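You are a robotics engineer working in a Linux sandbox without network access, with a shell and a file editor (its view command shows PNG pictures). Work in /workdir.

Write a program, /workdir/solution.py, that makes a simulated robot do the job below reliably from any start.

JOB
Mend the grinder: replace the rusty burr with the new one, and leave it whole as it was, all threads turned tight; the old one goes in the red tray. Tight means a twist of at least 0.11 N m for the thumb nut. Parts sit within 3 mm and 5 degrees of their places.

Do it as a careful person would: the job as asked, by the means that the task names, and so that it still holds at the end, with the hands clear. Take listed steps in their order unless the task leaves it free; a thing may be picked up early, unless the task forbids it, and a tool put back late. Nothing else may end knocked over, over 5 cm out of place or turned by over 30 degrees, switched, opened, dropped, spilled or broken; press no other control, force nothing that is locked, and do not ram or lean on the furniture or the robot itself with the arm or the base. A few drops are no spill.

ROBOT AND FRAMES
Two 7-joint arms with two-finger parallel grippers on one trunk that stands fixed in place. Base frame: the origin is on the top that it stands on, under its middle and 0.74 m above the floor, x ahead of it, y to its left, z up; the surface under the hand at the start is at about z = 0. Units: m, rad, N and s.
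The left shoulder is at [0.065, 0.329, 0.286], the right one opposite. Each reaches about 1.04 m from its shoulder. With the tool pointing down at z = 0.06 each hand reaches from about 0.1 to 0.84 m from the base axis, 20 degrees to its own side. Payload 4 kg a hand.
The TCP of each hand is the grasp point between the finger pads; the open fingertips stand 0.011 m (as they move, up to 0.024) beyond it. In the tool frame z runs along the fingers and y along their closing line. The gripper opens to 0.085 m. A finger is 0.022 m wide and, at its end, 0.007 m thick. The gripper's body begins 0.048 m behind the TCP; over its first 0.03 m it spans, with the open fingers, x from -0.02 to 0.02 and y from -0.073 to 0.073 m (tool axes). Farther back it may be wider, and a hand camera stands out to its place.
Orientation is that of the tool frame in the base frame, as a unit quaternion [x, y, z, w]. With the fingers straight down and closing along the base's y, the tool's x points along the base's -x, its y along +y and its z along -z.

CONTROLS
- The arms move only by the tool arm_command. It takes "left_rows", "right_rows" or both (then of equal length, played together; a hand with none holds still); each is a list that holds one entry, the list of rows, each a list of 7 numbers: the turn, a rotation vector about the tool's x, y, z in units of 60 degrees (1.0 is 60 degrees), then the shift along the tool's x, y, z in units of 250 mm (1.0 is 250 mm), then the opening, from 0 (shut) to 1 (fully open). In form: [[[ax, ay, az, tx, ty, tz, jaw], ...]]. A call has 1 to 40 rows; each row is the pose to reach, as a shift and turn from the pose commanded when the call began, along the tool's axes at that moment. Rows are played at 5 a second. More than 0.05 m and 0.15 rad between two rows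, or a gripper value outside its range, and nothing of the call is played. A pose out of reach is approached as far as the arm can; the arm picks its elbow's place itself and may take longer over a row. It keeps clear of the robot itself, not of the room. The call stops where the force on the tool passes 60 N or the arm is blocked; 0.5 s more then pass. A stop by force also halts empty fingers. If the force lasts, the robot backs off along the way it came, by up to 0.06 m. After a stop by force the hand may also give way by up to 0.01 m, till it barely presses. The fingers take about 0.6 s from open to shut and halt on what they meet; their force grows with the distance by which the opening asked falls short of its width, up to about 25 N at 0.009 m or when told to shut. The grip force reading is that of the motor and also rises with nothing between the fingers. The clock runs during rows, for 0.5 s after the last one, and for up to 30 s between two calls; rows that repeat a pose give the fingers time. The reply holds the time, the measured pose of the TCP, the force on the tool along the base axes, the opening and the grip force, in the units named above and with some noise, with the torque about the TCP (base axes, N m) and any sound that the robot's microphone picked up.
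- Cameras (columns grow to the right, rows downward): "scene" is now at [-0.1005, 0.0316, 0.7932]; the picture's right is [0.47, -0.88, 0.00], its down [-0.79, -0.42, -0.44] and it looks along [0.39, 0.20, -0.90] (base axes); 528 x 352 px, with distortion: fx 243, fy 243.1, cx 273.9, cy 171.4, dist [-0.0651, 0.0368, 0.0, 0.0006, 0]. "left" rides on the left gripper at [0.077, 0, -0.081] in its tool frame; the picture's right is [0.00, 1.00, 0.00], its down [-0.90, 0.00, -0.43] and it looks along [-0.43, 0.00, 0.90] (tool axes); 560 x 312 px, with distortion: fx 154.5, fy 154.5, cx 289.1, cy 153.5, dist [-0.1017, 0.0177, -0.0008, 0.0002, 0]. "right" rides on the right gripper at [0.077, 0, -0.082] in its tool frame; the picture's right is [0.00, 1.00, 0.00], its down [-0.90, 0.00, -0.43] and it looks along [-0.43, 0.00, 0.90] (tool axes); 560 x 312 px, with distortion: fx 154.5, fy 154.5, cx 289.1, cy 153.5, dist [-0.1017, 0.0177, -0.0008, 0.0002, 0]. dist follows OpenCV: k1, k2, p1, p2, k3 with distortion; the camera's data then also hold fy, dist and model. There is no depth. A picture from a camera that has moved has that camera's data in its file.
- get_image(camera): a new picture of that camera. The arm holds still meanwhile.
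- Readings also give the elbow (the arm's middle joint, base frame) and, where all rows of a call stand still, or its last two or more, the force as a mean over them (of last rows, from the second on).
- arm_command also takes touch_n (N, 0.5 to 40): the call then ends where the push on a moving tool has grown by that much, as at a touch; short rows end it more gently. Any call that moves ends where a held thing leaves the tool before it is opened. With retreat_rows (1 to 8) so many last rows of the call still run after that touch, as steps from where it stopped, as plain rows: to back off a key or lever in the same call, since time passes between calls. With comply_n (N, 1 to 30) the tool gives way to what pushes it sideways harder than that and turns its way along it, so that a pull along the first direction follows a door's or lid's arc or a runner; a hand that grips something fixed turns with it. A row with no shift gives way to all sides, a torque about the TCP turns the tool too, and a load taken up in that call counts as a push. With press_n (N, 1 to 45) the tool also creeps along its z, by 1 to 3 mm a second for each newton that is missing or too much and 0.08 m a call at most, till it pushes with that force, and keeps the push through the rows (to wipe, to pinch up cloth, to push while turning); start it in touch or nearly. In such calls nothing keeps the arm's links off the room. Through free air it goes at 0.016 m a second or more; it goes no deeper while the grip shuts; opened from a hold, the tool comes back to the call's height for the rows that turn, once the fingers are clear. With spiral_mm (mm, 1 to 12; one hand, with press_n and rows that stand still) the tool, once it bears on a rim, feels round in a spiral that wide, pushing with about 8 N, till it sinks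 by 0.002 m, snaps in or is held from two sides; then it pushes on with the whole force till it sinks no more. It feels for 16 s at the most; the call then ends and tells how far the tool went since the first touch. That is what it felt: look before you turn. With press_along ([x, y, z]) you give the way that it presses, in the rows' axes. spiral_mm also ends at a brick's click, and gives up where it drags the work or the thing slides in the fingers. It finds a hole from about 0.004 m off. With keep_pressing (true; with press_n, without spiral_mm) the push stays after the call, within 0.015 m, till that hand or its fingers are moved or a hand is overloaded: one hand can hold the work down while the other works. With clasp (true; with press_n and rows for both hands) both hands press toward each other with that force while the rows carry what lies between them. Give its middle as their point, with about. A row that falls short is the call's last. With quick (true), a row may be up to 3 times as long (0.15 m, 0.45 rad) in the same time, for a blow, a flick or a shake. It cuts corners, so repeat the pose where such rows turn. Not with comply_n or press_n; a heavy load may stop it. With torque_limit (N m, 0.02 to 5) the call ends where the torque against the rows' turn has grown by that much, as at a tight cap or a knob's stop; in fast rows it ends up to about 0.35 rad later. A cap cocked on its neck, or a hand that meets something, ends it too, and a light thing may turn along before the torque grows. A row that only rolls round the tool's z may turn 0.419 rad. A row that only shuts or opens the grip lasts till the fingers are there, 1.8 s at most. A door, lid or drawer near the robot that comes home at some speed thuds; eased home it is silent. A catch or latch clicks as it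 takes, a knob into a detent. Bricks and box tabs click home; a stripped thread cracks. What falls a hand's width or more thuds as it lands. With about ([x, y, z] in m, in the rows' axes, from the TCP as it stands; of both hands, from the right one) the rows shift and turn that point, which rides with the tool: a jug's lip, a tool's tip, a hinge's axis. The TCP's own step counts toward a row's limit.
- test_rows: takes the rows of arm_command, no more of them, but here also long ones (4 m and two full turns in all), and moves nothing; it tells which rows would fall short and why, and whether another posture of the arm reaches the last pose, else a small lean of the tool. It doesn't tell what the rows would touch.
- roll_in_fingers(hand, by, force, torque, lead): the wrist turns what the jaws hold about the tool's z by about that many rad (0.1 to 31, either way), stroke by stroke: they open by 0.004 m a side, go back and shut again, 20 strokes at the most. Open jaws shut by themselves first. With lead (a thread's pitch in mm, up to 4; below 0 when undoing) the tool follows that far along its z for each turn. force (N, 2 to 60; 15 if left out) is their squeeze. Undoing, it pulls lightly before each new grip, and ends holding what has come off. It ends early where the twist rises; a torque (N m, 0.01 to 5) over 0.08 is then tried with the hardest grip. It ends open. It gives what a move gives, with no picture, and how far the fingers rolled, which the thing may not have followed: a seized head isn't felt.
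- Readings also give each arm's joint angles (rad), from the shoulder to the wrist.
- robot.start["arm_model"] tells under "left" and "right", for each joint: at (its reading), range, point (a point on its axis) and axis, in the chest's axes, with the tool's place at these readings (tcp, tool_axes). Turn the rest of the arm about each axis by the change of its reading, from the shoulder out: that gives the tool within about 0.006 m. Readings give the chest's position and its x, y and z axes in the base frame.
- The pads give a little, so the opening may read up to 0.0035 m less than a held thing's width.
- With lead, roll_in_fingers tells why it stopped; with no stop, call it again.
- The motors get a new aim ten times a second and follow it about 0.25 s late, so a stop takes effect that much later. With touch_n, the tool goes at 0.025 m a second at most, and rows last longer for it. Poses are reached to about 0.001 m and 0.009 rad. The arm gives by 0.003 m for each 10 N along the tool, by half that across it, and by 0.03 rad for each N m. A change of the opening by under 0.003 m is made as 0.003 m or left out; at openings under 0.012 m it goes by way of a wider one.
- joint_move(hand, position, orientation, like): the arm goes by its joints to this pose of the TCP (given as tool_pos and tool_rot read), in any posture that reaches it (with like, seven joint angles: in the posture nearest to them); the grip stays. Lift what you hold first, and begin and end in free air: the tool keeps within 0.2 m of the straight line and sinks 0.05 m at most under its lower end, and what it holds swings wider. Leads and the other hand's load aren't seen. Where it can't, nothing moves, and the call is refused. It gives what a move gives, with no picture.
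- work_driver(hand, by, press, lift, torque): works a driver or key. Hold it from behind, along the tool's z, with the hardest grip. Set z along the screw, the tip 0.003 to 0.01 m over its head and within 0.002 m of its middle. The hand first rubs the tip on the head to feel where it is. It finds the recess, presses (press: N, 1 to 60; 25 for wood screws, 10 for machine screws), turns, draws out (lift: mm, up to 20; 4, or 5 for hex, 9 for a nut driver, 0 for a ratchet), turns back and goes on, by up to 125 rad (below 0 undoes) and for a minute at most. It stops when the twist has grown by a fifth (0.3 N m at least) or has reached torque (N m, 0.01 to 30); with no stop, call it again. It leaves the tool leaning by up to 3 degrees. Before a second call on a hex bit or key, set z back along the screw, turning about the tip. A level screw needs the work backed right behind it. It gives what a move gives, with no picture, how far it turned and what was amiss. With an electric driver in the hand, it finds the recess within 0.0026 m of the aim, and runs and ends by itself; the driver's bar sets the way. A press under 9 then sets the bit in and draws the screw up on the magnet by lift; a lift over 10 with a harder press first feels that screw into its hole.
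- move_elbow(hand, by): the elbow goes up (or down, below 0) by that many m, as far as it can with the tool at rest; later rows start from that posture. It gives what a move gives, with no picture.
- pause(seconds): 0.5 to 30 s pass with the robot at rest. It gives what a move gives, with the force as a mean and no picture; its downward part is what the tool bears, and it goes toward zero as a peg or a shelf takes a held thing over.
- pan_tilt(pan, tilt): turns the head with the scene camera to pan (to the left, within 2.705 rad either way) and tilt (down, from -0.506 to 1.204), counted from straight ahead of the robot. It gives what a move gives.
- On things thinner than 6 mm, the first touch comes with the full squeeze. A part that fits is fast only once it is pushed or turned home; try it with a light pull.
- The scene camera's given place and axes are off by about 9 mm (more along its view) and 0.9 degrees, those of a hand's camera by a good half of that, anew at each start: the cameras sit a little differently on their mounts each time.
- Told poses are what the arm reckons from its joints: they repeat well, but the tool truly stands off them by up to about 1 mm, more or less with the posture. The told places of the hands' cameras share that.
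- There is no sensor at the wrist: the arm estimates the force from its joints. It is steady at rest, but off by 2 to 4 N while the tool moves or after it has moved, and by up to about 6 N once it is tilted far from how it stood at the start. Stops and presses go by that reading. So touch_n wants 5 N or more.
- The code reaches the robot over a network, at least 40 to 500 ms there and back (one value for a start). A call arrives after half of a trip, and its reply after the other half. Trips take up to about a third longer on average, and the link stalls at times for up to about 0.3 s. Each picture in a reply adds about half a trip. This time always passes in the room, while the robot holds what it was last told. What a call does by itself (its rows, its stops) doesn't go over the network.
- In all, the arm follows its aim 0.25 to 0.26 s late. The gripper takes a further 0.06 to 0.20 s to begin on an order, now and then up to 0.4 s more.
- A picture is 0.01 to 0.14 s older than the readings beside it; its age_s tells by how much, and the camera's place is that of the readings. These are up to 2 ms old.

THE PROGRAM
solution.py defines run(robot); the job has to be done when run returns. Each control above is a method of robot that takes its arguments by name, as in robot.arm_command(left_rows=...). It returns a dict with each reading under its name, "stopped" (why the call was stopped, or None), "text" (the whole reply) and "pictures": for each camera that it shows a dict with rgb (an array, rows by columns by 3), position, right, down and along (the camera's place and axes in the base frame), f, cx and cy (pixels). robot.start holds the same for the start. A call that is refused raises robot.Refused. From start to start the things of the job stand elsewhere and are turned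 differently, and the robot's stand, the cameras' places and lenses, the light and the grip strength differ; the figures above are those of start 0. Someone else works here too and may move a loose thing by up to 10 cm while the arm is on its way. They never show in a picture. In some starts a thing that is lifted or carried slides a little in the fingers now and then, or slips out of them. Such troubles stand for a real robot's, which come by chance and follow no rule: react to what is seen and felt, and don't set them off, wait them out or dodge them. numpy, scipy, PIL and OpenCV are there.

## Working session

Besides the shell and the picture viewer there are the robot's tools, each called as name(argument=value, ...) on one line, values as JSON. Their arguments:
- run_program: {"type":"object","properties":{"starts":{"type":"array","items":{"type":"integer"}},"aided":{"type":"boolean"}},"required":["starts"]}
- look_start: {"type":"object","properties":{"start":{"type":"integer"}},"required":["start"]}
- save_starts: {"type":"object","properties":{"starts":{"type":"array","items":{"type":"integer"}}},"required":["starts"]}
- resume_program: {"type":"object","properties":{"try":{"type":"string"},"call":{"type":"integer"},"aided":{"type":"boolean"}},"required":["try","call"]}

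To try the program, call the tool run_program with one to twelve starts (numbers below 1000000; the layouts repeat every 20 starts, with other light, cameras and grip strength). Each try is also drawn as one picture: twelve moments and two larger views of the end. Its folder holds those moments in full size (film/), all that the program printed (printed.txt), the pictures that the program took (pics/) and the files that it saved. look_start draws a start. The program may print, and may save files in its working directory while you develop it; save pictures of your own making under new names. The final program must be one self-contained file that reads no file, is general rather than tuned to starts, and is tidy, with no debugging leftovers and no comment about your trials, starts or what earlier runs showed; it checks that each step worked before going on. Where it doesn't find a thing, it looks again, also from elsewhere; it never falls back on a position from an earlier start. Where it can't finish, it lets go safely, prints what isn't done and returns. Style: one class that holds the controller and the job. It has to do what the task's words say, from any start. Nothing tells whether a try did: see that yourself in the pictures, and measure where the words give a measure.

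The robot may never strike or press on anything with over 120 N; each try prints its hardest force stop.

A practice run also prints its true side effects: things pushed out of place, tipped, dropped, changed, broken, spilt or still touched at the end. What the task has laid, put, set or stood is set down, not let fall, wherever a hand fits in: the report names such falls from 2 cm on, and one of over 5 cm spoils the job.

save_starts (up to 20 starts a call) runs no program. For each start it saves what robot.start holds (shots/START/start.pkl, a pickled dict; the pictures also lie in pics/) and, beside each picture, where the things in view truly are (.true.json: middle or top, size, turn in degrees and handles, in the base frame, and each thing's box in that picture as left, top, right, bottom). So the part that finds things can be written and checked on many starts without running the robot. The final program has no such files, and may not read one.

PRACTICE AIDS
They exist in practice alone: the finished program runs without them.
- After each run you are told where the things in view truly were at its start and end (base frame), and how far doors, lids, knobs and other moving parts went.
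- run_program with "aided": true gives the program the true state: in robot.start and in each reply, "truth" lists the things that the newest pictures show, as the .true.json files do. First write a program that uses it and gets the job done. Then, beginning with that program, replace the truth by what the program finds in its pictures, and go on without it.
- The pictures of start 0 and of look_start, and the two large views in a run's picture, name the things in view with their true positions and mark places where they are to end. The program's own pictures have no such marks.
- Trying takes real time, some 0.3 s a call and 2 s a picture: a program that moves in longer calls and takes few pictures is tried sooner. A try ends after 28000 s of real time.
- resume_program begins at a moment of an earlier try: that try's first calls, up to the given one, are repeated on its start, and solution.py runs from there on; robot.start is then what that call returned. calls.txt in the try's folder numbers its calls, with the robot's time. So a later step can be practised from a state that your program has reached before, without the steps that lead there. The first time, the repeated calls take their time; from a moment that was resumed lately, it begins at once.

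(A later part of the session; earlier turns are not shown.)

run_program(starts=[0,14,16,17,11,5,13,8,9,12,18,19], aided=true)

```text
start 0: the program ran to its end; ended at 278 s after 131 calls; force stops 0; side effects: none; picture: runs/021_start0/film.png
truly, at the start (base frame, m): coffee grinder middle [0.252, 0.264, 0.079], turned -124.0 degrees; grounds drawer middle [0.235, 0.276, 0.031], turned -124.0 degrees; new burr middle [0.223, -0.188, 0.022], turned 2.0 degrees; mill hopper middle [0.252, 0.264, 0.097], turned -124.0 degrees; hopper cover middle [0.252, 0.264, 0.125], turned -124.0 degrees; mill crank middle [0.228, 0.229, 0.153], turned -124.0 degrees; thumb nut middle [0.252, 0.264, 0.157], turned -124.0 degrees; scrap tray top [0.259, 0.473, 0.004], turned -109.0 degrees; mill leaflet middle [0.526, 0.274, 0.133], turned -71.0 degrees; red tray middle [0.259, 0.473, 0.013], turned -109.0 degrees; spares tray middle [0.223, -0.188, 0.006], turned -88.0 degrees
truly, at the end (base frame, m): coffee grinder middle [0.252, 0.264, 0.079], turned -124.0 degrees; grounds drawer middle [0.235, 0.276, 0.031], turned -124.0 degrees; new burr middle [0.223, -0.188, 0.022], turned 2.0 degrees; mill hopper middle [0.252, 0.264, 0.097], turned -124.0 degrees; hopper cover middle [0.252, 0.264, 0.125], turned -124.0 degrees; mill crank middle [0.399, 0.181, 0.017], turned -129.0 degrees; thumb nut middle [0.2, 0.053, 0.01], turned -30.0 degrees; scrap tray top [0.259, 0.473, 0.004], turned -109.0 degrees; mill leaflet middle [0.531, 0.278, 0.133], turned -70.0 degrees; red tray middle [0.259, 0.473, 0.013], turned -109.0 degrees
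 181.2 DROP thumb nut 0 tilt 180 z [0.0, 0.019] off 26
 205.6 DROP crank 0 tilt 0 z [0.0, 0.034] off 96
Stopped: the right hand can't get to [0.34 0.14 0.13]. Not done: take off the crank; take off the cover; take off the hopper; take off the ring burr; put the rusty burr in the red tray; put in the new burr; put back the ring burr; put back the hopper; put back the cover; put back the crank; screw the thumb nut tight.
 277.6 end; cpu 11 right

start 14: the program ran to its end; ended at 512 s after 252 calls; force stops 0; side effects: mill rusty was dropped, not set down; mill crank was dropped, not set down; mill cover was dropped, not set down; mill nut was dropped, not set down; mill ring was dropped, not set down; mill hopper was dropped, not set down; picture: runs/021_start14/film.png
truly, at the start (base frame, m): coffee grinder middle [0.088, 0.143, 0.079], turned -101.0 degrees; grounds drawer middle [0.068, 0.147, 0.031], turned -101.0 degrees; new burr middle [0.276, -0.219, 0.022], turned 10.0 degrees; mill hopper middle [0.088, 0.143, 0.097], turned -101.0 degrees; hopper cover middle [0.088, 0.143, 0.125], turned -101.0 degrees; mill crank middle [0.079, 0.101, 0.153], turned -101.0 degrees; thumb nut middle [0.088, 0.143, 0.157], turned -101.0 degrees; scrap tray top [0.308, 0.339, 0.004], turned -123.0 degrees; mill leaflet middle [0.537, -0.002, 0.133], turned -73.0 degrees; red tray middle [0.308, 0.339, 0.013], turned -123.0 degrees
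truly, at the end (base frame, m): coffee grinder middle [0.087, 0.143, 0.079], turned -101.0 degrees; grounds drawer middle [0.067, 0.146, 0.031], turned -101.0 degrees; new burr middle [0.325, -0.072, 0.014], turned 22.0 degrees; ring burr middle [0.197, 0.396, 0.012], turned -164.0 degrees; mill hopper middle [0.273, -0.003, 0.023], turned -88.0 degrees; hopper cover middle [0.202, 0.051, 0.013], turned -138.0 degrees; mill crank middle [0.247, 0.119, 0.014], turned -174.0 degrees; rusty burr middle [0.409, 0.332, 0.027], turned -122.0 degrees; scrap tray top [0.308, 0.339, 0.004], turned -123.0 degrees; mill leaflet middle [0.537, -0.002, 0.133], turned -73.0 degrees; spares tray middle [0.276, -0.219, 0.006], turned -80.0 degrees
 199.7 DROP thumb nut 0 tilt 180 z [0.0, 0.019] off 94
 229.0 DROP crank 0 tilt 0 z [0.0, 0.034] off 109
 247.8 DROP crank 1 tilt 74 z [-0.006, 0.034] off 91
 274.1 DROP cover 0 tilt 144 z [-0.016, 0.066] off 99
 306.0 DROP hopper 0 tilt 0 z [0.0, 0.045] off 33
 322.7 DROP hopper 1 tilt 0 z [0.0, 0.045] off 23
 347.4 DROP ring burr 0 tilt 0 z [0.0, 0.023] off 52
 370.2 DROP ring burr 1 tilt 0 z [0.0, 0.023] off 59
 399.7 DROP rusty burr 0 tilt 0 z [0.0, 0.036] off 37
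the rusty burr has left the fingers; looking for it
 439.6 DROP rusty burr 0 tilt 48 z [-0.002, 0.057] off 54
 477.7 DROP new burr 0 tilt 0 z [0.0, 0.036] off 59
 500.9 DROP new burr 1 tilt 109 z [-0.019, 0.048] off 15
Stopped: end. Not done: put in the new burr; put back the ring burr; put back the hopper; put back the cover; put back the crank; screw the thumb nut tight.
 511.6 end; cpu 25 right

start 16: the program ran to its end; ended at 260 s after 129 calls; force stops 0; side effects: none; picture: runs/021_start16/film.png
truly, at the start (base frame, m): coffee grinder middle [0.266, 0.324, 0.079], turned -143.0 degrees; grounds drawer middle [0.254, 0.341, 0.031], turned -143.0 degrees; new burr middle [0.292, 0.023, 0.022], turned -17.0 degrees; mill hopper middle [0.266, 0.324, 0.097], turned -143.0 degrees; hopper cover middle [0.266, 0.324, 0.125], turned -143.0 degrees; mill crank middle [0.232, 0.299, 0.153], turned -143.0 degrees; thumb nut middle [0.266, 0.324, 0.157], turned -143.0 degrees; scrap tray top [0.195, 0.587, 0.004], turned -114.0 degrees; spares tray middle [0.292, 0.023, 0.006], turned -107.0 degrees; mill leaflet middle [0.575, 0.207, 0.133], turned -93.0 degrees
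truly, at the end (base frame, m): coffee grinder middle [0.266, 0.324, 0.079], turned -143.0 degrees; grounds drawer middle [0.254, 0.341, 0.031], turned -143.0 degrees; new burr middle [0.292, 0.023, 0.022], turned -17.0 degrees; mill hopper middle [0.266, 0.324, 0.097], turned -143.0 degrees; hopper cover middle [0.266, 0.324, 0.125], turned -143.0 degrees; mill crank middle [0.231, 0.298, 0.149], turned -143.0 degrees; thumb nut middle [0.316, 0.408, 0.01], turned -122.0 degrees; scrap tray top [0.195, 0.587, 0.004], turned -114.0 degrees; red tray middle [0.195, 0.587, 0.013], turned -114.0 degrees; mill leaflet middle [0.575, 0.207, 0.133], turned -93.0 degrees
 224.0 DROP thumb nut 0 tilt 0 z [0.0, 0.019] off 132
Stopped: the thumb nut can't be gripped. Not done: take off the thumb nut; take off the crank; take off the cover; take off the hopper; take off the ring burr; put the rusty burr in the red tray; put in the new burr; put back the ring burr; put back the hopper; put back the cover; put back the crank; screw the thumb nut tight.
 260.2 end; cpu 8 left

start 17: the program ran to its end; ended at 357 s after 149 calls; force stops 0; side effects: mill hopper was dropped, not set down; mill cover was dropped, not set down; mill nut was dropped, not set down; mill crank was dropped, not set down; picture: runs/021_start17/film.png
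truly, at the start (base frame, m): coffee grinder middle [0.48, 0.006, 0.079], turned -32.0 degrees; grounds drawer middle [0.469, -0.012, 0.031], turned -32.0 degrees; new burr middle [0.692, -0.103, 0.022], turned 103.0 degrees; mill hopper middle [0.48, 0.006, 0.097], turned -32.0 degrees; hopper cover middle [0.48, 0.006, 0.125], turned -32.0 degrees; mill crank middle [0.516, -0.017, 0.153], turned -32.0 degrees; thumb nut middle [0.48, 0.006, 0.157], turned -32.0 degrees; scrap tray top [0.143, -0.116, 0.004], turned -16.0 degrees; mill leaflet middle [0.523, 0.264, 0.133], turned 0.0 degrees
truly, at the end (base frame, m): coffee grinder middle [0.479, 0.004, 0.079], turned -32.0 degrees; grounds drawer middle [0.469, -0.013, 0.031], turned -32.0 degrees; new burr middle [0.692, -0.103, 0.022], turned 103.0 degrees; ring burr middle [0.479, 0.004, 0.074], turned -32.0 degrees; mill hopper middle [0.257, 0.03, 0.036], turned -14.0 degrees; hopper cover middle [0.4, -0.148, 0.02], turned -63.0 degrees; mill crank middle [0.307, -0.047, 0.008], turned 99.0 degrees; rusty burr middle [0.479, 0.004, 0.08], turned -32.0 degrees; scrap tray top [0.143, -0.116, 0.004], turned -16.0 degrees; red tray middle [0.143, -0.116, 0.013], turned -16.0 degrees; mill leaflet middle [0.523, 0.264, 0.133], turned 0.0 degrees
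 208.6 DROP thumb nut 0 tilt 0 z [0.0, 0.019] off 13
 231.2 DROP thumb nut 1 tilt 0 z [0.0, 0.019] off 55
 252.2 DROP crank 0 tilt 166 z [-0.021, 0.038] off 119
 283.2 DROP cover 0 tilt 13 z [-0.005, 0.046] off 65
 318.0 DROP hopper 0 tilt 68 z [-0.023, 0.094] off 42
 328.7 WARN the left upper arm leant on something, up to 65 N
 331.1 WARN the left upper arm leant on something, up to 6 N
 332.9 WARN the left upper arm leant on something, up to 73 N
 334.4 WARN the left upper arm leant on something, up to 60 N
 335.7 WARN the left upper arm leant on something, up to 38 N
 337.2 WARN the left upper arm leant on something, up to 65 N
 339.6 WARN the left upper arm leant on something, up to 6 N
Stopped: the left hand can't get to [0.26 0.03 0.09]. Not done: take off the hopper; take off the ring burr; put the rusty burr in the red tray; put in the new burr; put back the ring burr; put back the hopper; put back the cover; put back the crank; screw the thumb nut tight.
 357.0 WARN the left upper arm leant on something, up to 40 N
 357.0 end; cpu 13 left

start 11: the program ran to its end; ended at 1402 s after 744 calls; force stops 0; side effects: none; picture: runs/021_start11/film.png
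truly, at the start (base frame, m): coffee grinder middle [0.161, -0.037, 0.079], turned -64.0 degrees; grounds drawer middle [0.143, -0.046, 0.031], turned -64.0 degrees; new burr middle [0.259, -0.334, 0.022], turned 4.0 degrees; mill hopper middle [0.161, -0.037, 0.097], turned -64.0 degrees; hopper cover middle [0.161, -0.037, 0.125], turned -64.0 degrees; mill crank middle [0.18, -0.075, 0.153], turned -64.0 degrees; thumb nut middle [0.161, -0.037, 0.157], turned -64.0 degrees; scrap tray top [0.213, 0.236, 0.004], turned -117.0 degrees; mill leaflet middle [0.604, -0.079, 0.133], turned -102.0 degrees; spares tray middle [0.259, -0.334, 0.006], turned -86.0 degrees
truly, at the end (base frame, m): coffee grinder middle [0.162, -0.036, 0.079], turned -64.0 degrees; grounds drawer middle [0.143, -0.045, 0.031], turned -64.0 degrees; new burr middle [0.259, -0.334, 0.022], turned 4.0 degrees; mill hopper middle [0.163, -0.036, 0.097], turned -64.0 degrees; hopper cover middle [0.162, -0.036, 0.125], turned -64.0 degrees; mill crank middle [0.18, -0.076, 0.149], turned -64.0 degrees; thumb nut middle [0.162, -0.036, 0.161], turned -1.0 degrees; scrap tray top [0.213, 0.236, 0.004], turned -117.0 degrees; red tray middle [0.213, 0.236, 0.013], turned -117.0 degrees; spares tray middle [0.259, -0.334, 0.006], turned -86.0 degrees
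Stopped: the thumb nut doesn't come off. Not done: take off the thumb nut; take off the crank; take off the cover; take off the hopper; take off the ring burr; put the rusty burr in the red tray; put in the new burr; put back the ring burr; put back the hopper; put back the cover; put back the crank; screw the thumb nut tight.
1402.2 end; cpu 10 right

start 5: the program ran to its end; ended at 211 s after 106 calls; force stops 0; side effects: none; picture: runs/021_start5/film.png
truly, at the start (base frame, m): coffee grinder middle [0.216, -0.001, 0.079], turned -63.0 degrees; grounds drawer middle [0.198, -0.01, 0.031], turned -63.0 degrees; new burr middle [0.245, -0.29, 0.022], turned 32.0 degrees; mill hopper middle [0.216, -0.001, 0.097], turned -63.0 degrees; hopper cover middle [0.216, -0.001, 0.125], turned -63.0 degrees; mill crank middle [0.235, -0.039, 0.153], turned -63.0 degrees; thumb nut middle [0.216, -0.001, 0.157], turned -63.0 degrees; scrap tray top [0.281, 0.295, 0.004], turned -66.0 degrees; mill leaflet middle [0.567, -0.054, 0.133], turned -102.0 degrees; spares tray middle [0.245, -0.29, 0.006], turned -58.0 degrees; red tray middle [0.281, 0.295, 0.013], turned -66.0 degrees
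truly, at the end (base frame, m): coffee grinder middle [0.222, 0.009, 0.079], turned -55.0 degrees; grounds drawer middle [0.205, -0.002, 0.031], turned -55.0 degrees; new burr middle [0.245, -0.29, 0.022], turned 32.0 degrees; mill hopper middle [0.222, 0.009, 0.097], turned -55.0 degrees; hopper cover middle [0.222, 0.01, 0.125], turned -55.0 degrees; mill crank middle [0.248, -0.026, 0.149], turned -55.0 degrees; thumb nut middle [0.28, -0.092, 0.01], turned 154.0 degrees; scrap tray top [0.281, 0.295, 0.004], turned -66.0 degrees; mill leaflet middle [0.567, -0.054, 0.133], turned -102.0 degrees; spares tray middle [0.245, -0.29, 0.006], turned -58.0 degrees
 171.7 DROP thumb nut 0 tilt 0 z [0.0, 0.019] off 88
Stopped: the thumb nut can't be gripped. Not done: take off the thumb nut; take off the crank; take off the cover; take off the hopper; take off the ring burr; put the rusty burr in the red tray; put in the new burr; put back the ring burr; put back the hopper; put back the cover; put back the crank; screw the thumb nut tight.
 210.7 end; cpu 9 left

start 13: the program ran to its end; ended at 227 s after 110 calls; force stops 0; side effects: none; picture: runs/021_start13/film.png
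truly, at the start (base frame, m): coffee grinder middle [0.252, -0.04, 0.079], turned -57.0 degrees; grounds drawer middle [0.235, -0.051, 0.031], turned -57.0 degrees; new burr middle [0.279, -0.286, 0.022], turned 23.0 degrees; mill hopper middle [0.252, -0.04, 0.097], turned -57.0 degrees; hopper cover middle [0.252, -0.04, 0.125], turned -57.0 degrees; mill crank middle [0.275, -0.076, 0.153], turned -57.0 degrees; thumb nut middle [0.252, -0.04, 0.157], turned -57.0 degrees; scrap tray top [0.289, 0.302, 0.004], turned -110.0 degrees; mill leaflet middle [0.5, 0.185, 0.133], turned -94.0 degrees; spares tray middle [0.279, -0.286, 0.006], turned -67.0 degrees; red tray middle [0.289, 0.302, 0.013], turned -110.0 degrees
truly, at the end (base frame, m): coffee grinder middle [0.252, -0.04, 0.079], turned -57.0 degrees; grounds drawer middle [0.235, -0.051, 0.031], turned -57.0 degrees; new burr middle [0.279, -0.286, 0.022], turned 23.0 degrees; mill hopper middle [0.252, -0.04, 0.097], turned -57.0 degrees; hopper cover middle [0.252, -0.04, 0.125], turned -57.0 degrees; mill crank middle [0.276, -0.077, 0.149], turned -56.0 degrees; thumb nut middle [0.37, -0.061, 0.01], turned 146.0 degrees; scrap tray top [0.289, 0.302, 0.004], turned -110.0 degrees; mill leaflet middle [0.501, 0.185, 0.133], turned -94.0 degrees; spares tray middle [0.279, -0.286, 0.006], turned -67.0 degrees
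 176.1 DROP thumb nut 0 tilt 0 z [0.0, 0.019] off 132
Stopped: the thumb nut can't be gripped. Not done: take off the thumb nut; take off the crank; take off the cover; take off the hopper; take off the ring burr; put the rusty burr in the red tray; put in the new burr; put back the ring burr; put back the hopper; put back the cover; put back the crank; screw the thumb nut tight.
 226.7 end; cpu 8 left

start 8: the program ran to its end; ended at 232 s after 100 calls; force stops 0; side effects: none; picture: runs/021_start8/film.png
truly, at the start (base frame, m): coffee grinder middle [0.373, -0.087, 0.079], turned -144.0 degrees; grounds drawer middle [0.361, -0.07, 0.031], turned -144.0 degrees; new burr middle [0.247, -0.315, 0.022], turned 36.0 degrees; mill hopper middle [0.373, -0.087, 0.097], turned -144.0 degrees; hopper cover middle [0.373, -0.087, 0.125], turned -144.0 degrees; mill crank middle [0.339, -0.112, 0.153], turned -144.0 degrees; thumb nut middle [0.373, -0.087, 0.157], turned -144.0 degrees; scrap tray top [0.344, 0.286, 0.004], turned -112.0 degrees; mill leaflet middle [0.624, 0.019, 0.133], turned -102.0 degrees; spares tray middle [0.247, -0.315, 0.006], turned -54.0 degrees; red tray middle [0.344, 0.286, 0.013], turned -112.0 degrees
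truly, at the end (base frame, m): coffee grinder middle [0.374, -0.087, 0.079], turned -144.0 degrees; grounds drawer middle [0.362, -0.07, 0.031], turned -144.0 degrees; thumb nut middle [0.132, -0.224, 0.01], turned 156.0 degrees; scrap tray top [0.344, 0.286, 0.004], turned -112.0 degrees; spares tray middle [0.247, -0.315, 0.006], turned -54.0 degrees
 193.8 DROP thumb nut 0 tilt 0 z [0.0, 0.019] off 60
 218.6 DROP thumb nut 1 tilt 180 z [0.0, 0.019] off 88
Stopped: the left hand can't get to [ 0.13 -0.22  0.09]. Not done: take off the thumb nut; take off the crank; take off the cover; take off the hopper; take off the ring burr; put the rusty burr in the red tray; put in the new burr; put back the ring burr; put back the hopper; put back the cover; put back the crank; screw the thumb nut tight.
 231.5 end; cpu 9 left

start 9: the program ran to its end; ended at 458 s after 201 calls; force stops 0; side effects: mill rusty was dropped, not set down; mill hopper was dropped, not set down; mill nut was dropped, not set down; mill cover was dropped, not set down; mill crank was dropped, not set down; mill burr was dropped, not set down; picture: runs/021_start9/film.png
truly, at the start (base frame, m): coffee grinder middle [0.517, 0.111, 0.079], turned -173.0 degrees; grounds drawer middle [0.515, 0.131, 0.031], turned -173.0 degrees; new burr middle [0.214, 0.047, 0.022], turned -120.0 degrees; mill hopper middle [0.517, 0.111, 0.097], turned -173.0 degrees; hopper cover middle [0.517, 0.111, 0.125], turned -173.0 degrees; mill crank middle [0.475, 0.106, 0.153], turned -173.0 degrees; thumb nut middle [0.517, 0.111, 0.157], turned -173.0 degrees; scrap tray top [0.713, 0.121, 0.004], turned 146.0 degrees; mill leaflet middle [0.583, -0.195, 0.133], turned -175.0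 degrees; spares tray middle [0.214, 0.047, 0.006], turned 150.0 degrees
truly, at the end (base frame, m): coffee grinder middle [0.517, 0.11, 0.079], turned -173.0 degrees; grounds drawer middle [0.514, 0.13, 0.031], turned -173.0 degrees; new burr middle [0.276, 0.206, 0.017], turned -11.0 degrees; ring burr middle [0.465, 0.234, 0.012], turned -131.0 degrees; mill hopper middle [0.422, 0.017, 0.023], turned 131.0 degrees; hopper cover middle [0.263, 0.258, 0.012], turned -154.0 degrees; mill crank middle [0.324, 0.162, 0.014], turned 137.0 degrees; thumb nut middle [0.324, 0.222, 0.01], turned 75.0 degrees; rusty burr middle [0.408, 0.27, 0.018], turned 153.0 degrees; scrap tray top [0.713, 0.121, 0.004], turned 146.0 degrees; spares tray middle [0.214, 0.047, 0.006], turned 150.0 degrees
 194.5 DROP thumb nut 0 tilt 180 z [0.0, 0.019] off 20
 223.3 DROP crank 0 tilt 74 z [-0.006, 0.034] off 95
 252.6 DROP cover 0 tilt 0 z [0.0, 0.023] off 29
 273.3 DROP cover 1 tilt 5 z [-0.002, 0.032] off 35
 298.7 DROP hopper 0 tilt 0 z [0.0, 0.045] off 33
 318.2 DROP hopper 1 tilt 0 z [0.0, 0.045] off 35
 343.2 DROP ring burr 0 tilt 0 z [0.0, 0.023] off 35
 367.0 DROP ring burr 1 tilt 0 z [0.0, 0.023] off 61
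 394.9 DROP rusty burr 0 tilt 0 z [0.0, 0.036] off 26
 420.8 DROP rusty burr 1 tilt 0 z [0.0, 0.036] off 49
 445.1 DROP new burr 0 tilt 122 z [-0.017, 0.051] off 117
Stopped: end. Not done: put in the new burr; put back the ring burr; put back the hopper; put back the cover; put back the crank; screw the thumb nut tight.
 457.9 end; cpu 19 right

start 12: the program ran to its end; ended at 224 s after 114 calls; force stops 0; side effects: none; picture: runs/021_start12/film.png
truly, at the start (base frame, m): coffee grinder middle [0.372, -0.058, 0.079], turned -101.0 degrees; grounds drawer middle [0.352, -0.054, 0.031], turned -101.0 degrees; new burr middle [0.279, -0.377, 0.022], turned -28.0 degrees; mill hopper middle [0.372, -0.058, 0.097], turned -101.0 degrees; hopper cover middle [0.372, -0.058, 0.125], turned -101.0 degrees; mill crank middle [0.364, -0.1, 0.153], turned -101.0 degrees; thumb nut middle [0.372, -0.058, 0.157], turned -101.0 degrees; scrap tray top [0.228, 0.24, 0.004], turned -80.0 degrees; mill leaflet middle [0.588, -0.181, 0.133], turned -85.0 degrees; red tray middle [0.228, 0.24, 0.013], turned -80.0 degrees; spares tray middle [0.279, -0.377, 0.006], turned -118.0 degrees
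truly, at the end (base frame, m): coffee grinder middle [0.372, -0.058, 0.079], turned -101.0 degrees; grounds drawer middle [0.352, -0.054, 0.031], turned -101.0 degrees; new burr middle [0.279, -0.377, 0.022], turned -28.0 degrees; mill hopper middle [0.372, -0.058, 0.097], turned -101.0 degrees; hopper cover middle [0.372, -0.058, 0.125], turned -101.0 degrees; mill crank middle [0.013, 0.258, 0.014], turned -167.0 degrees; thumb nut middle [0.235, 0.052, 0.01], turned 81.0 degrees; scrap tray top [0.228, 0.24, 0.004], turned -80.0 degrees; red tray middle [0.228, 0.24, 0.013], turned -80.0 degrees
 172.3 DROP thumb nut 0 tilt 0 z [0.0, 0.019] off 29
 189.9 DROP thumb nut 1 tilt 0 z [0.0, 0.019] off 39
 206.9 DROP crank 0 tilt 74 z [-0.006, 0.034] off 188
 210.2 WARN right hand out of reach, approached as far as the arm can: row 11 (row 11: the arm would meet the other arm; short by 0.02 m and 0.0 rad)
 213.1 WARN right hand out of reach, approached as far as the arm can: row 2 (row 2: the arm would meet the other arm; short by 0.019 m and 0.0 rad)
 215.9 WARN right hand out of reach, approached as far as the arm can: row 2 (row 2: the arm would meet the other arm; short by 0.019 m and 0.0 rad)
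 220.2 WARN right hand out of reach, approached as far as the arm can: row 2 (row 2: the arm would meet the other arm; short by 0.019 m and 0.0 rad)
Stopped: the right hand can't get to [0.07 0.21 0.1 ]. Not done: take off the crank; take off the cover; take off the hopper; take off the ring burr; put the rusty burr in the red tray; put in the new burr; put back the ring burr; put back the hopper; put back the cover; put back the crank; screw the thumb nut tight.
 223.8 end; cpu 10 right

start 18: the program ran to its end; ended at 448 s after 219 calls; force stops 0; side effects: mill rusty was dropped, not set down; mill nut was dropped, not set down; mill burr was dropped, not set down; mill crank was dropped, not set down; mill ring was dropped, not set down; mill cover was dropped, not set down; picture: runs/021_start18/film.png
truly, at the start (base frame, m): coffee grinder middle [0.367, -0.07, 0.079], turned -144.0 degrees; grounds drawer middle [0.355, -0.053, 0.031], turned -144.0 degrees; new burr middle [0.272, -0.293, 0.022], turned 7.0 degrees; mill hopper middle [0.367, -0.07, 0.097], turned -144.0 degrees; hopper cover middle [0.367, -0.069, 0.125], turned -144.0 degrees; mill crank middle [0.332, -0.094, 0.153], turned -144.0 degrees; thumb nut middle [0.367, -0.07, 0.157], turned -144.0 degrees; scrap tray top [0.228, 0.299, 0.004], turned -123.0 degrees; spares tray middle [0.272, -0.293, 0.006], turned -83.0 degrees; mill leaflet middle [0.652, -0.025, 0.133], turned -85.0 degrees; red tray middle [0.228, 0.299, 0.013], turned -123.0 degrees
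truly, at the end (base frame, m): coffee grinder middle [0.364, -0.069, 0.079], turned -145.0 degrees; grounds drawer middle [0.353, -0.053, 0.031], turned -145.0 degrees; new burr middle [0.396, 0.098, 0.018], turned 90.0 degrees; ring burr middle [0.394, 0.037, 0.018], turned -175.0 degrees; mill hopper middle [0.529, -0.24, 0.035], turned 21.0 degrees; hopper cover middle [0.212, 0.012, 0.012], turned -178.0 degrees; mill crank middle [0.323, 0.221, 0.014], turned -140.0 degrees; thumb nut middle [0.417, -0.17, 0.014], turned 96.0 degrees; rusty burr middle [0.323, 0.061, 0.014], turned 41.0 degrees; scrap tray top [0.228, 0.299, 0.004], turned -123.0 degrees; red tray middle [0.228, 0.299, 0.013], turned -123.0 degrees; mill leaflet middle [0.652, -0.025, 0.133], turned -85.0 degrees
 182.6 DROP thumb nut 0 tilt 0 z [0.0, 0.019] off 16
the thumb nut has left the fingers; looking for it
 219.3 DROP thumb nut 0 tilt 90 z [0.0, 0.027] off 127
 244.7 DROP crank 0 tilt 74 z [-0.006, 0.034] off 82
 272.2 DROP cover 0 tilt 0 z [0.0, 0.023] off 66
 290.5 DROP cover 1 tilt 0 z [0.0, 0.023] off 37
 313.4 DROP hopper 0 tilt 68 z [-0.031, 0.102] off 90
 348.7 DROP ring burr 0 tilt 0 z [0.0, 0.023] off 21
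 366.3 DROP ring burr 1 tilt 17 z [-0.003, 0.04] off 74
 396.1 DROP rusty burr 0 tilt 109 z [-0.017, 0.046] off 103
 427.7 DROP new burr 0 tilt 0 z [0.0, 0.036] off 46
 446.0 DROP new burr 1 tilt 0 z [0.0, 0.036] off 32
Stopped: end. Not done: put in the new burr; put back the ring burr; put back the hopper; put back the cover; put back the crank; screw the thumb nut tight.
 448.3 end; cpu 24 right

start 19: the program ran to its end; ended at 466 s after 235 calls; force stops 0; side effects: mill rusty was dropped, not set down; mill nut was dropped, not set down; mill cover was dropped, not set down; mill ring was dropped, not set down; mill burr was dropped, not set down; mill hopper was dropped, not set down; picture: runs/021_start19/film.png
truly, at the start (base frame, m): coffee grinder middle [0.445, 0.155, 0.079], turned -149.0 degrees; grounds drawer middle [0.435, 0.172, 0.031], turned -149.0 degrees; new burr middle [0.145, -0.006, 0.022], turned -105.0 degrees; mill hopper middle [0.445, 0.155, 0.097], turned -149.0 degrees; hopper cover middle [0.445, 0.155, 0.125], turned -149.0 degrees; mill crank middle [0.409, 0.133, 0.153], turned -149.0 degrees; thumb nut middle [0.445, 0.155, 0.157], turned -149.0 degrees; scrap tray top [0.685, 0.061, 0.004], turned -151.0 degrees; mill leaflet middle [0.516, -0.272, 0.133], turned -169.0 degrees; spares tray middle [0.145, -0.006, 0.006], turned 165.0 degrees
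truly, at the end (base frame, m): coffee grinder middle [0.443, 0.155, 0.079], turned -146.0 degrees; grounds drawer middle [0.432, 0.172, 0.031], turned -146.0 degrees; new burr middle [0.513, 0.057, 0.018], turned -138.0 degrees; ring burr middle [0.335, 0.153, 0.012], turned 162.0 degrees; mill hopper middle [0.395, -0.094, 0.036], turned -162.0 degrees; hopper cover middle [0.441, -0.012, 0.012], turned -150.0 degrees; mill crank middle [0.281, 0.324, 0.014], turned -159.0 degrees; thumb nut middle [0.31, 0.047, 0.01], turned 1.0 degrees; rusty burr middle [0.209, 0.125, 0.014], turned 70.0 degrees; scrap tray top [0.685, 0.061, 0.004], turned -151.0 degrees; mill leaflet middle [0.516, -0.272, 0.133], turned -169.0 degrees; red tray middle [0.685, 0.061, 0.013], turned -151.0 degrees
 224.0 DROP thumb nut 0 tilt 0 z [0.0, 0.019] off 62
 240.0 DROP thumb nut 1 tilt 180 z [0.0, 0.019] off 58
 264.6 DROP crank 0 tilt 74 z [-0.006, 0.034] off 79
 287.9 DROP cover 0 tilt 0 z [0.0, 0.023] off 36
 305.1 DROP cover 1 tilt 0 z [0.0, 0.023] off 37
 325.0 DROP hopper 0 tilt 0 z [0.0, 0.045] off 76
 340.6 DROP hopper 1 tilt 67 z [-0.031, 0.103] off 87
 374.1 DROP ring burr 0 tilt 0 z [0.0, 0.023] off 55
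 393.1 DROP ring burr 1 tilt 0 z [0.0, 0.023] off 77
 413.4 DROP rusty burr 0 tilt 109 z [-0.017, 0.046] off 57
 448.2 DROP new burr 0 tilt 0 z [0.0, 0.036] off 71
 464.1 DROP new burr 1 tilt 0 z [0.0, 0.036] off 82
Stopped: end. Not done: put in the new burr; put back the ring burr; put back the hopper; put back the cover; put back the crank; screw the thumb nut tight.
 466.0 end; cpu 23 right
```

```bash
cd /workdir; for s in 5 13; do echo == $s; grep -n "DROP" runs/021_start$s/log.txt; awk '/DROP/{f=1} f' runs/021_start$s/log.txt | cut -c1-230 | head -50; done
```

```text
== 5
156: 171.7 DROP thumb nut 0 tilt 0 z [0.0, 0.019] off 88
 171.7 DROP thumb nut 0 tilt 0 z [0.0, 0.019] off 88
 171.7 TRUTH {'name': 'thumb nut', 'centre': [0.28, -0.092, 0.01], 'size': [0.027, 0.027, 0.019], 'yaw': 154.0, 'tilt': 0, 'foot_top_z': [0.0, 0.019]}
 171.7 > grasp (thumb nut) 
 171.7 > locate_part (thumb nut) 
 175.6     @ [ 0.2455 -0.1609  0.1014  4.2453  0.    ] ok F [-0.6 -0.3  0.6] gap 0.0378 q [ 1.29  0.72  0.14  1.52 -0.12  0.92 -2.22]   
 175.6   look left here [ 0.2455 -0.1609  0.1014  4.2453  0.    ] joints [ 1.29  0.72  0.14  1.52 -0.12  0.92 -2.22]
 175.6   < search ([ 0.2815 -0.0935  2.6878], 1.0074)
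 175.6   < measure ([ 0.2814 -0.0931  2.6878], [0.0002], 1.0000)
 175.6   PART thumb nut [ 0.2814 -0.0931  2.6878] err mm [ 1.4 -1.1] tilt 0 deg -0.0
 177.0     @ [ 0.2813 -0.0934  0.1025  4.2453  0.    ] ok F [ 0.1 -2.5  0. ] gap 0.0378 q [ 1.18  0.63  0.14  1.69 -0.12  0.83 -2.09]   
 180.1     @ [ 0.282  -0.0939  0.0581  4.2472  0.0121] NO F [-0.7 -1.5  2.4] gap 0.0378 q [ 1.18  0.71  0.14  1.72 -0.13  0.73 -2.08] goal [ 0.2814 -0.0931  0.042   4.2453  0.    ] stopped in row 2 (left hand): the force on the to
 181.3     @ [ 0.2823 -0.0947  0.0567  4.2471  0.011 ] NO F [-1.5  0.   3.1] gap 0.0378 q [ 1.18  0.71  0.14  1.72 -0.13  0.73 -2.08] goal [ 0.2814 -0.0931  0.042   4.2453  0.    ] stopped in row 1 (left hand): the force on the to
 181.3   < lower 0.0147
 182.2     @ [ 0.2823 -0.0929  0.1005  4.2453  0.    ] ok F [ 0.4 -3.3 -2.3] gap 0.0378 q [ 1.18  0.63  0.15  1.7  -0.13  0.82 -2.08]   
 182.2 > locate_part (thumb nut) 
 184.6     @ [ 0.2457 -0.1612  0.1035  4.2468  0.    ] ok F [-1.  -1.   1.3] gap 0.0378 q [ 1.29  0.71  0.15  1.53 -0.13  0.91 -2.21]   
 184.6   look left here [ 0.2457 -0.1612  0.1035  4.2468  0.    ] joints [ 1.29  0.71  0.15  1.53 -0.13  0.91 -2.21]
 184.6   < search ([ 0.2799 -0.0931  2.6878], 0.9930)
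 184.6   < measure ([ 0.281  -0.0929  2.6878], [0.0003], 1.0000)
 184.6   PART thumb nut [ 0.281  -0.0929  2.6878] err mm [ 1.  -0.9] tilt 0 deg -0.0
 186.1     @ [ 0.2818 -0.0947  0.102   4.2468  0.    ] ok F [-0.5 -2.2 -0.1] gap 0.0378 q [ 1.18  0.62  0.14  1.7  -0.13  0.81 -2.07]   
 187.9     @ [ 0.2812 -0.0943  0.0834  4.2471 -0.0021] NO F [ 0.6 -2.6 -1.8] gap 0.0378 q [ 1.18  0.66  0.15  1.71 -0.13  0.77 -2.08] goal [ 0.281  -0.0929  0.042   4.2468  0.    ] stopped in row 1 (left hand): the force on the to
 189.5     @ [ 0.2811 -0.0937  0.0695  4.2444 -0.0051] NO F [-0.5 -0.2  0.2] gap 0.0378 q [ 1.18  0.68  0.14  1.72 -0.14  0.74 -2.07] goal [ 0.281  -0.0929  0.042   4.2468  0.    ] stopped in row 2 (left hand): the force on the to
 189.5   < lower 0.0275
 190.3     @ [ 0.2819 -0.0937  0.103   4.2468  0.    ] ok F [ 1.  -3.1 -1. ] gap 0.0378 q [ 1.18  0.63  0.15  1.7  -0.13  0.82 -2.08]   
 190.3 > locate_part (thumb nut) 
 192.7     @ [ 0.2457 -0.1609  0.1021  4.2463  0.    ] ok F [-0.2  0.7  1.1] gap 0.0378 q [ 1.3   0.71  0.15  1.52 -0.13  0.91 -2.21]   
 192.7   look left here [ 0.2457 -0.1609  0.1021  4.2463  0.    ] joints [ 1.3   0.71  0.15  1.52 -0.13  0.91 -2.21]
 192.7   < search ([ 0.281  -0.0929  2.6878], 0.9961)
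 192.7   < measure ([ 0.2812 -0.0931  2.6878], [0.0002], 0.9857)
 192.7   PART thumb nut [ 0.2812 -0.0931  2.6878] err mm [ 1.2 -1.1] tilt 0 deg -0.0
 194.2     @ [ 0.281  -0.0946  0.1022  4.2463  0.    ] ok F [ 0.4 -4.   0.6] gap 0.0378 q [ 1.18  0.63  0.15  1.7  -0.13  0.82 -2.08]   
 195.9     @ [ 0.2818 -0.0938  0.0844  4.2471  0.0028] NO F [-0.2 -2.2 -0.4] gap 0.0378 q [ 1.19  0.66  0.15  1.71 -0.13  0.78 -2.08] goal [ 0.2812 -0.0931  0.042   4.2463  0.    ] stopped in row 1 (left hand): the force on the to
 198.1     @ [ 0.2815 -0.0934  0.0586  4.2471  0.0072] NO F [-1.6 -2.2  1.9] gap 0.0378 q [ 1.19  0.71  0.15  1.72 -0.14  0.72 -2.07] goal [ 0.2812 -0.0931  0.042   4.2463  0.    ] stopped in row 2 (left hand): the force on the to
 198.1   < lower 0.0166
 199.1     @ [ 0.2811 -0.0928  0.1006  4.2463  0.    ] ok F [-0.8 -4.1 -2.6] gap 0.0378 q [ 1.18  0.63  0.16  1.71 -0.14  0.81 -2.07]   
 199.1 > locate_part (thumb nut) 
 201.5     @ [ 0.2467 -0.1611  0.1038  4.2465  0.    ] ok F [-0.2  0.5  2.1] gap 0.0378 q [ 1.29  0.71  0.15  1.52 -0.14  0.91 -2.2 ]   
 201.5   look left here [ 0.2467 -0.1611  0.1038  4.2465  0.    ] joints [ 1.29  0.71  0.15  1.52 -0.14  0.91 -2.2 ]
 201.5   < search ([ 0.2812 -0.0931  2.6878], 0.9922)
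 201.5   < measure ([ 0.2811 -0.0928  2.6878], [0.0002], 0.9143)
 201.5   PART thumb nut [ 0.2811 -0.0928  2.6878] err mm [ 1.1 -0.8] tilt 0 deg -0.0
 203.0     @ [ 0.2809 -0.0934  0.1011  4.2465  0.    ] ok F [ 0.7 -4.3  1.3] gap 0.0378 q [ 1.18  0.62  0.15  1.71 -0.14  0.81 -2.07]   
 205.8     @ [ 0.2808 -0.0934  0.0576  4.2488 -0.0023] NO F [-1.9 -0.8  1.7] gap 0.0378 q [ 1.18  0.71  0.15  1.73 -0.15  0.72 -2.06] goal [ 0.2811 -0.0928  0.042   4.2465  0.    ] stopped in row 2 (left hand): the force on the to
 207.0     @ [ 0.2808 -0.0942  0.0567  4.2444 -0.0028] NO F [-1.3 -1.3  3.8] gap 0.0378 q [ 1.18  0.71  0.15  1.73 -0.15  0.71 -2.06] goal [ 0.2811 -0.0928  0.042   4.2465  0.    ] stopped in row 1 (left hand): the force on the to
 207.0   < lower 0.0147
 208.0     @ [ 0.2811 -0.0924  0.1003  4.2465  0.    ] ok F [-0.8 -1.4 -2.2] gap 0.0378 q [ 1.19  0.63  0.16  1.71 -0.14  0.81 -2.06]   
 208.0 > withdraw () 
 208.9     @ [ 0.281  -0.0919  0.1     4.2465  0.    ] ok F [-0.5 -2.3 -1.3] gap 0.0496 q [ 1.19  0.63  0.16  1.71 -0.14  0.8  -2.06]   
 210.7     @ [ 0.2814 -0.0891  0.3008  4.2465  0.    ] ok F [-0.1  0.9  0.4] gap 0.0496 q [ 1.21  0.39  0.2   1.39 -0.08  1.35 -2.11]   
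== 13
155: 176.1 DROP thumb nut 0 tilt 0 z [0.0, 0.019] off 132
 176.1 DROP thumb nut 0 tilt 0 z [0.0, 0.019] off 132
 176.1 TRUTH {'name': 'thumb nut', 'centre': [0.37, -0.061, 0.01], 'size': [0.027, 0.027, 0.019], 'yaw': 146.0, 'tilt': 0, 'foot_top_z': [0.0, 0.019]}
 176.1 > grasp (thumb nut) 
 176.1 > locate_part (thumb nut) 
 182.3     @ [ 0.4145 -0.1204  0.2156  0.9678  0.    ] ok F [ 0.6 -0.3  1. ] gap 0.0385 q [ 0.62  0.77 -0.6   1.13  0.42  1.35  1.  ]   
 185.3     @ [ 0.4459 -0.0744  0.1021 -0.1676  0.    ] ok F [0.9 1.4 1.4] gap 0.0385 q [ 0.42  0.93 -0.79  1.35  0.68  1.14  2.02]   
 185.3   look left here [ 0.4459 -0.0744  0.1021 -0.1676  0.    ] joints [ 0.42  0.93 -0.79  1.35  0.68  1.14  2.02]
 185.3   < search ([ 0.37   -0.061   2.5482], 1.0139)
 185.3   < measure ([ 0.3696 -0.0611  2.5482], [0.], 1.0000)
 185.3   PART thumb nut [ 0.3696 -0.0611  2.5482] err mm [-0.4 -0.1] tilt 0 deg -0.0
 186.7     @ [ 0.3685 -0.0603  0.1019 -0.1676  0.    ] ok F [1.3 1.3 0.9] gap 0.0385 q [ 0.44  0.82 -0.8   1.6   0.67  1.01  1.86]   
 189.7     @ [ 0.3699 -0.0611  0.0421 -0.1676  0.    ] ok F [1.2 0.8 2.1] gap 0.0385 q [ 0.47  0.92 -0.73  1.64  0.75  0.89  1.81]   
 189.7   < lower 0.0001
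 190.9     @ [ 0.3702 -0.0617  0.0381 -0.1683  0.006 ] NO F [1.7 0.5 1.6] gap 0.0385 q [ 0.47  0.92 -0.73  1.63  0.75  0.89  1.81] goal [ 0.3696 -0.0611  0.027  -0.1676  0.    ] stopped in row 1 (left hand): the force on the tool 
 192.1     @ [ 0.3706 -0.0619  0.038  -0.1703  0.006 ] NO F [2.  0.  1.8] gap 0.0385 q [ 0.47  0.92 -0.73  1.63  0.75  0.89  1.81] goal [ 0.3696 -0.0611  0.027  -0.1676  0.    ] stopped in row 1 (left hand): the force on the tool 
 192.1   < lower 0.0110
 193.1     @ [ 0.3698 -0.0611  0.102  -0.1676  0.    ] ok F [0.7 0.7 0. ] gap 0.0385 q [ 0.44  0.82 -0.8   1.6   0.67  1.    1.86]   
 193.1 > locate_part (thumb nut) 
 195.7     @ [ 0.4454 -0.0739  0.1016 -0.1684  0.    ] ok F [0.3 0.9 0.9] gap 0.0385 q [ 0.42  0.92 -0.78  1.36  0.68  1.13  2.02]   
 195.7   look left here [ 0.4454 -0.0739  0.1016 -0.1684  0.    ] joints [ 0.42  0.92 -0.78  1.36  0.68  1.13  2.02]
 195.7   < search ([ 0.3696 -0.0611  2.5482], 1.0156)
 195.7   < measure ([ 0.3695 -0.0609  2.5482], [0.], 1.0000)
 195.7   PART thumb nut [ 0.3695 -0.0609  2.5482] err mm [-0.5  0.1] tilt 0 deg -0.0
 197.2     @ [ 0.3689 -0.0608  0.1026 -0.1684  0.    ] ok F [1.2 0.3 0.4] gap 0.0385 q [ 0.45  0.82 -0.79  1.6   0.67  1.    1.86]   
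 200.2     @ [ 0.3706 -0.0616  0.0411 -0.1684  0.    ] ok F [-0.5  1.7  1.5] gap 0.0385 q [ 0.48  0.91 -0.72  1.64  0.75  0.88  1.8 ]   
 200.2   < lower -0.0009
 201.3     @ [ 0.3704 -0.0611  0.0385 -0.1641 -0.002 ] NO F [1.  1.5 2.7] gap 0.0385 q [ 0.48  0.92 -0.72  1.64  0.75  0.88  1.81] goal [ 0.3695 -0.0609  0.027  -0.1684  0.    ] stopped in row 1 (left hand): the force on the tool 
 202.5     @ [ 0.3706 -0.0615  0.0383 -0.1661  0.    ] NO F [1.2 0.7 1.7] gap 0.0385 q [ 0.48  0.92 -0.72  1.64  0.74  0.88  1.81] goal [ 0.3695 -0.0609  0.027  -0.1684  0.    ] stopped in row 1 (left hand): the force on the tool 
 202.5   < lower 0.0113
 203.5     @ [ 0.3703 -0.0609  0.1025 -0.1684  0.    ] ok F [ 0.8 -0.9  0.7] gap 0.0385 q [ 0.44  0.82 -0.79  1.6   0.66  1.01  1.87]   
 203.5 > locate_part (thumb nut) 
 205.9     @ [ 0.4452 -0.0745  0.1024 -0.1682  0.    ] ok F [0.6 0.6 0.6] gap 0.0385 q [ 0.42  0.92 -0.77  1.36  0.67  1.13  2.03]   
 205.9   look left here [ 0.4452 -0.0745  0.1024 -0.1682  0.    ] joints [ 0.42  0.92 -0.77  1.36  0.67  1.13  2.03]
 205.9   < search ([ 0.3695 -0.0609  2.5482], 1.0146)
 205.9   < measure ([ 0.3695 -0.061   2.5482], [0.], 1.0000)
 205.9   PART thumb nut [ 0.3695 -0.061   2.5482] err mm [-0.5 -0. ] tilt 0 deg -0.0
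 207.3     @ [ 0.3692 -0.06    0.1011 -0.1682  0.    ] ok F [1.  1.  1.6] gap 0.0385 q [ 0.45  0.82 -0.78  1.61  0.67  1.    1.86]   
 210.3     @ [ 0.3698 -0.0617  0.0417 -0.1682  0.    ] ok F [-0.4  0.4  0.8] gap 0.0385 q [ 0.48  0.91 -0.71  1.64  0.74  0.88  1.81]   
 210.3   < lower -0.0003
 211.5     @ [ 0.3702 -0.0622  0.0387 -0.1683 -0.002 ] NO F [0.7 1.5 0.9] gap 0.0385 q [ 0.48  0.92 -0.71  1.64  0.74  0.88  1.81] goal [ 0.3695 -0.061   0.027  -0.1682  0.    ] stopped in row 1 (left hand): the force on the tool 
 212.6     @ [ 0.3701 -0.0621  0.0386 -0.1681 -0.002 ] NO F [1.1 0.4 0.5] gap 0.0385 q [ 0.48  0.92 -0.71  1.64  0.74  0.88  1.81] goal [ 0.3695 -0.061   0.027  -0.1682  0.    ] stopped in row 1 (left hand): the force on the tool 
 212.6   < lower 0.0116
 213.7     @ [ 0.3693 -0.0616  0.1017 -0.1682  0.    ] ok F [ 1.9 -1.  -0.8] gap 0.0385 q [ 0.45  0.82 -0.78  1.6   0.66  1.    1.87]   
 213.7 > locate_part (thumb nut) 
 216.1     @ [ 0.4458 -0.0736  0.1019 -0.1683  0.    ] ok F [1.2 0.8 1.5] gap 0.0385 q [ 0.42  0.92 -0.77  1.36  0.66  1.12  2.03]   
 216.1   look left here [ 0.4458 -0.0736  0.1019 -0.1683  0.    ] joints [ 0.42  0.92 -0.77  1.36  0.66  1.12  2.03]
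 216.1   < search ([ 0.3695 -0.061   2.5482], 1.0159)
 216.1   < measure ([ 0.3696 -0.0608  2.5482], [0.0001], 1.0000)
 216.1   PART thumb nut [ 0.3696 -0.0608  2.5482] err mm [-0.4  0.2] tilt 0 deg -0.0
 217.5     @ [ 0.3693 -0.06    0.1019 -0.1683  0.    ] ok F [ 1.4  0.  -0.2] gap 0.0385 q [ 0.45  0.81 -0.78  1.61  0.66  1.    1.87]   
```

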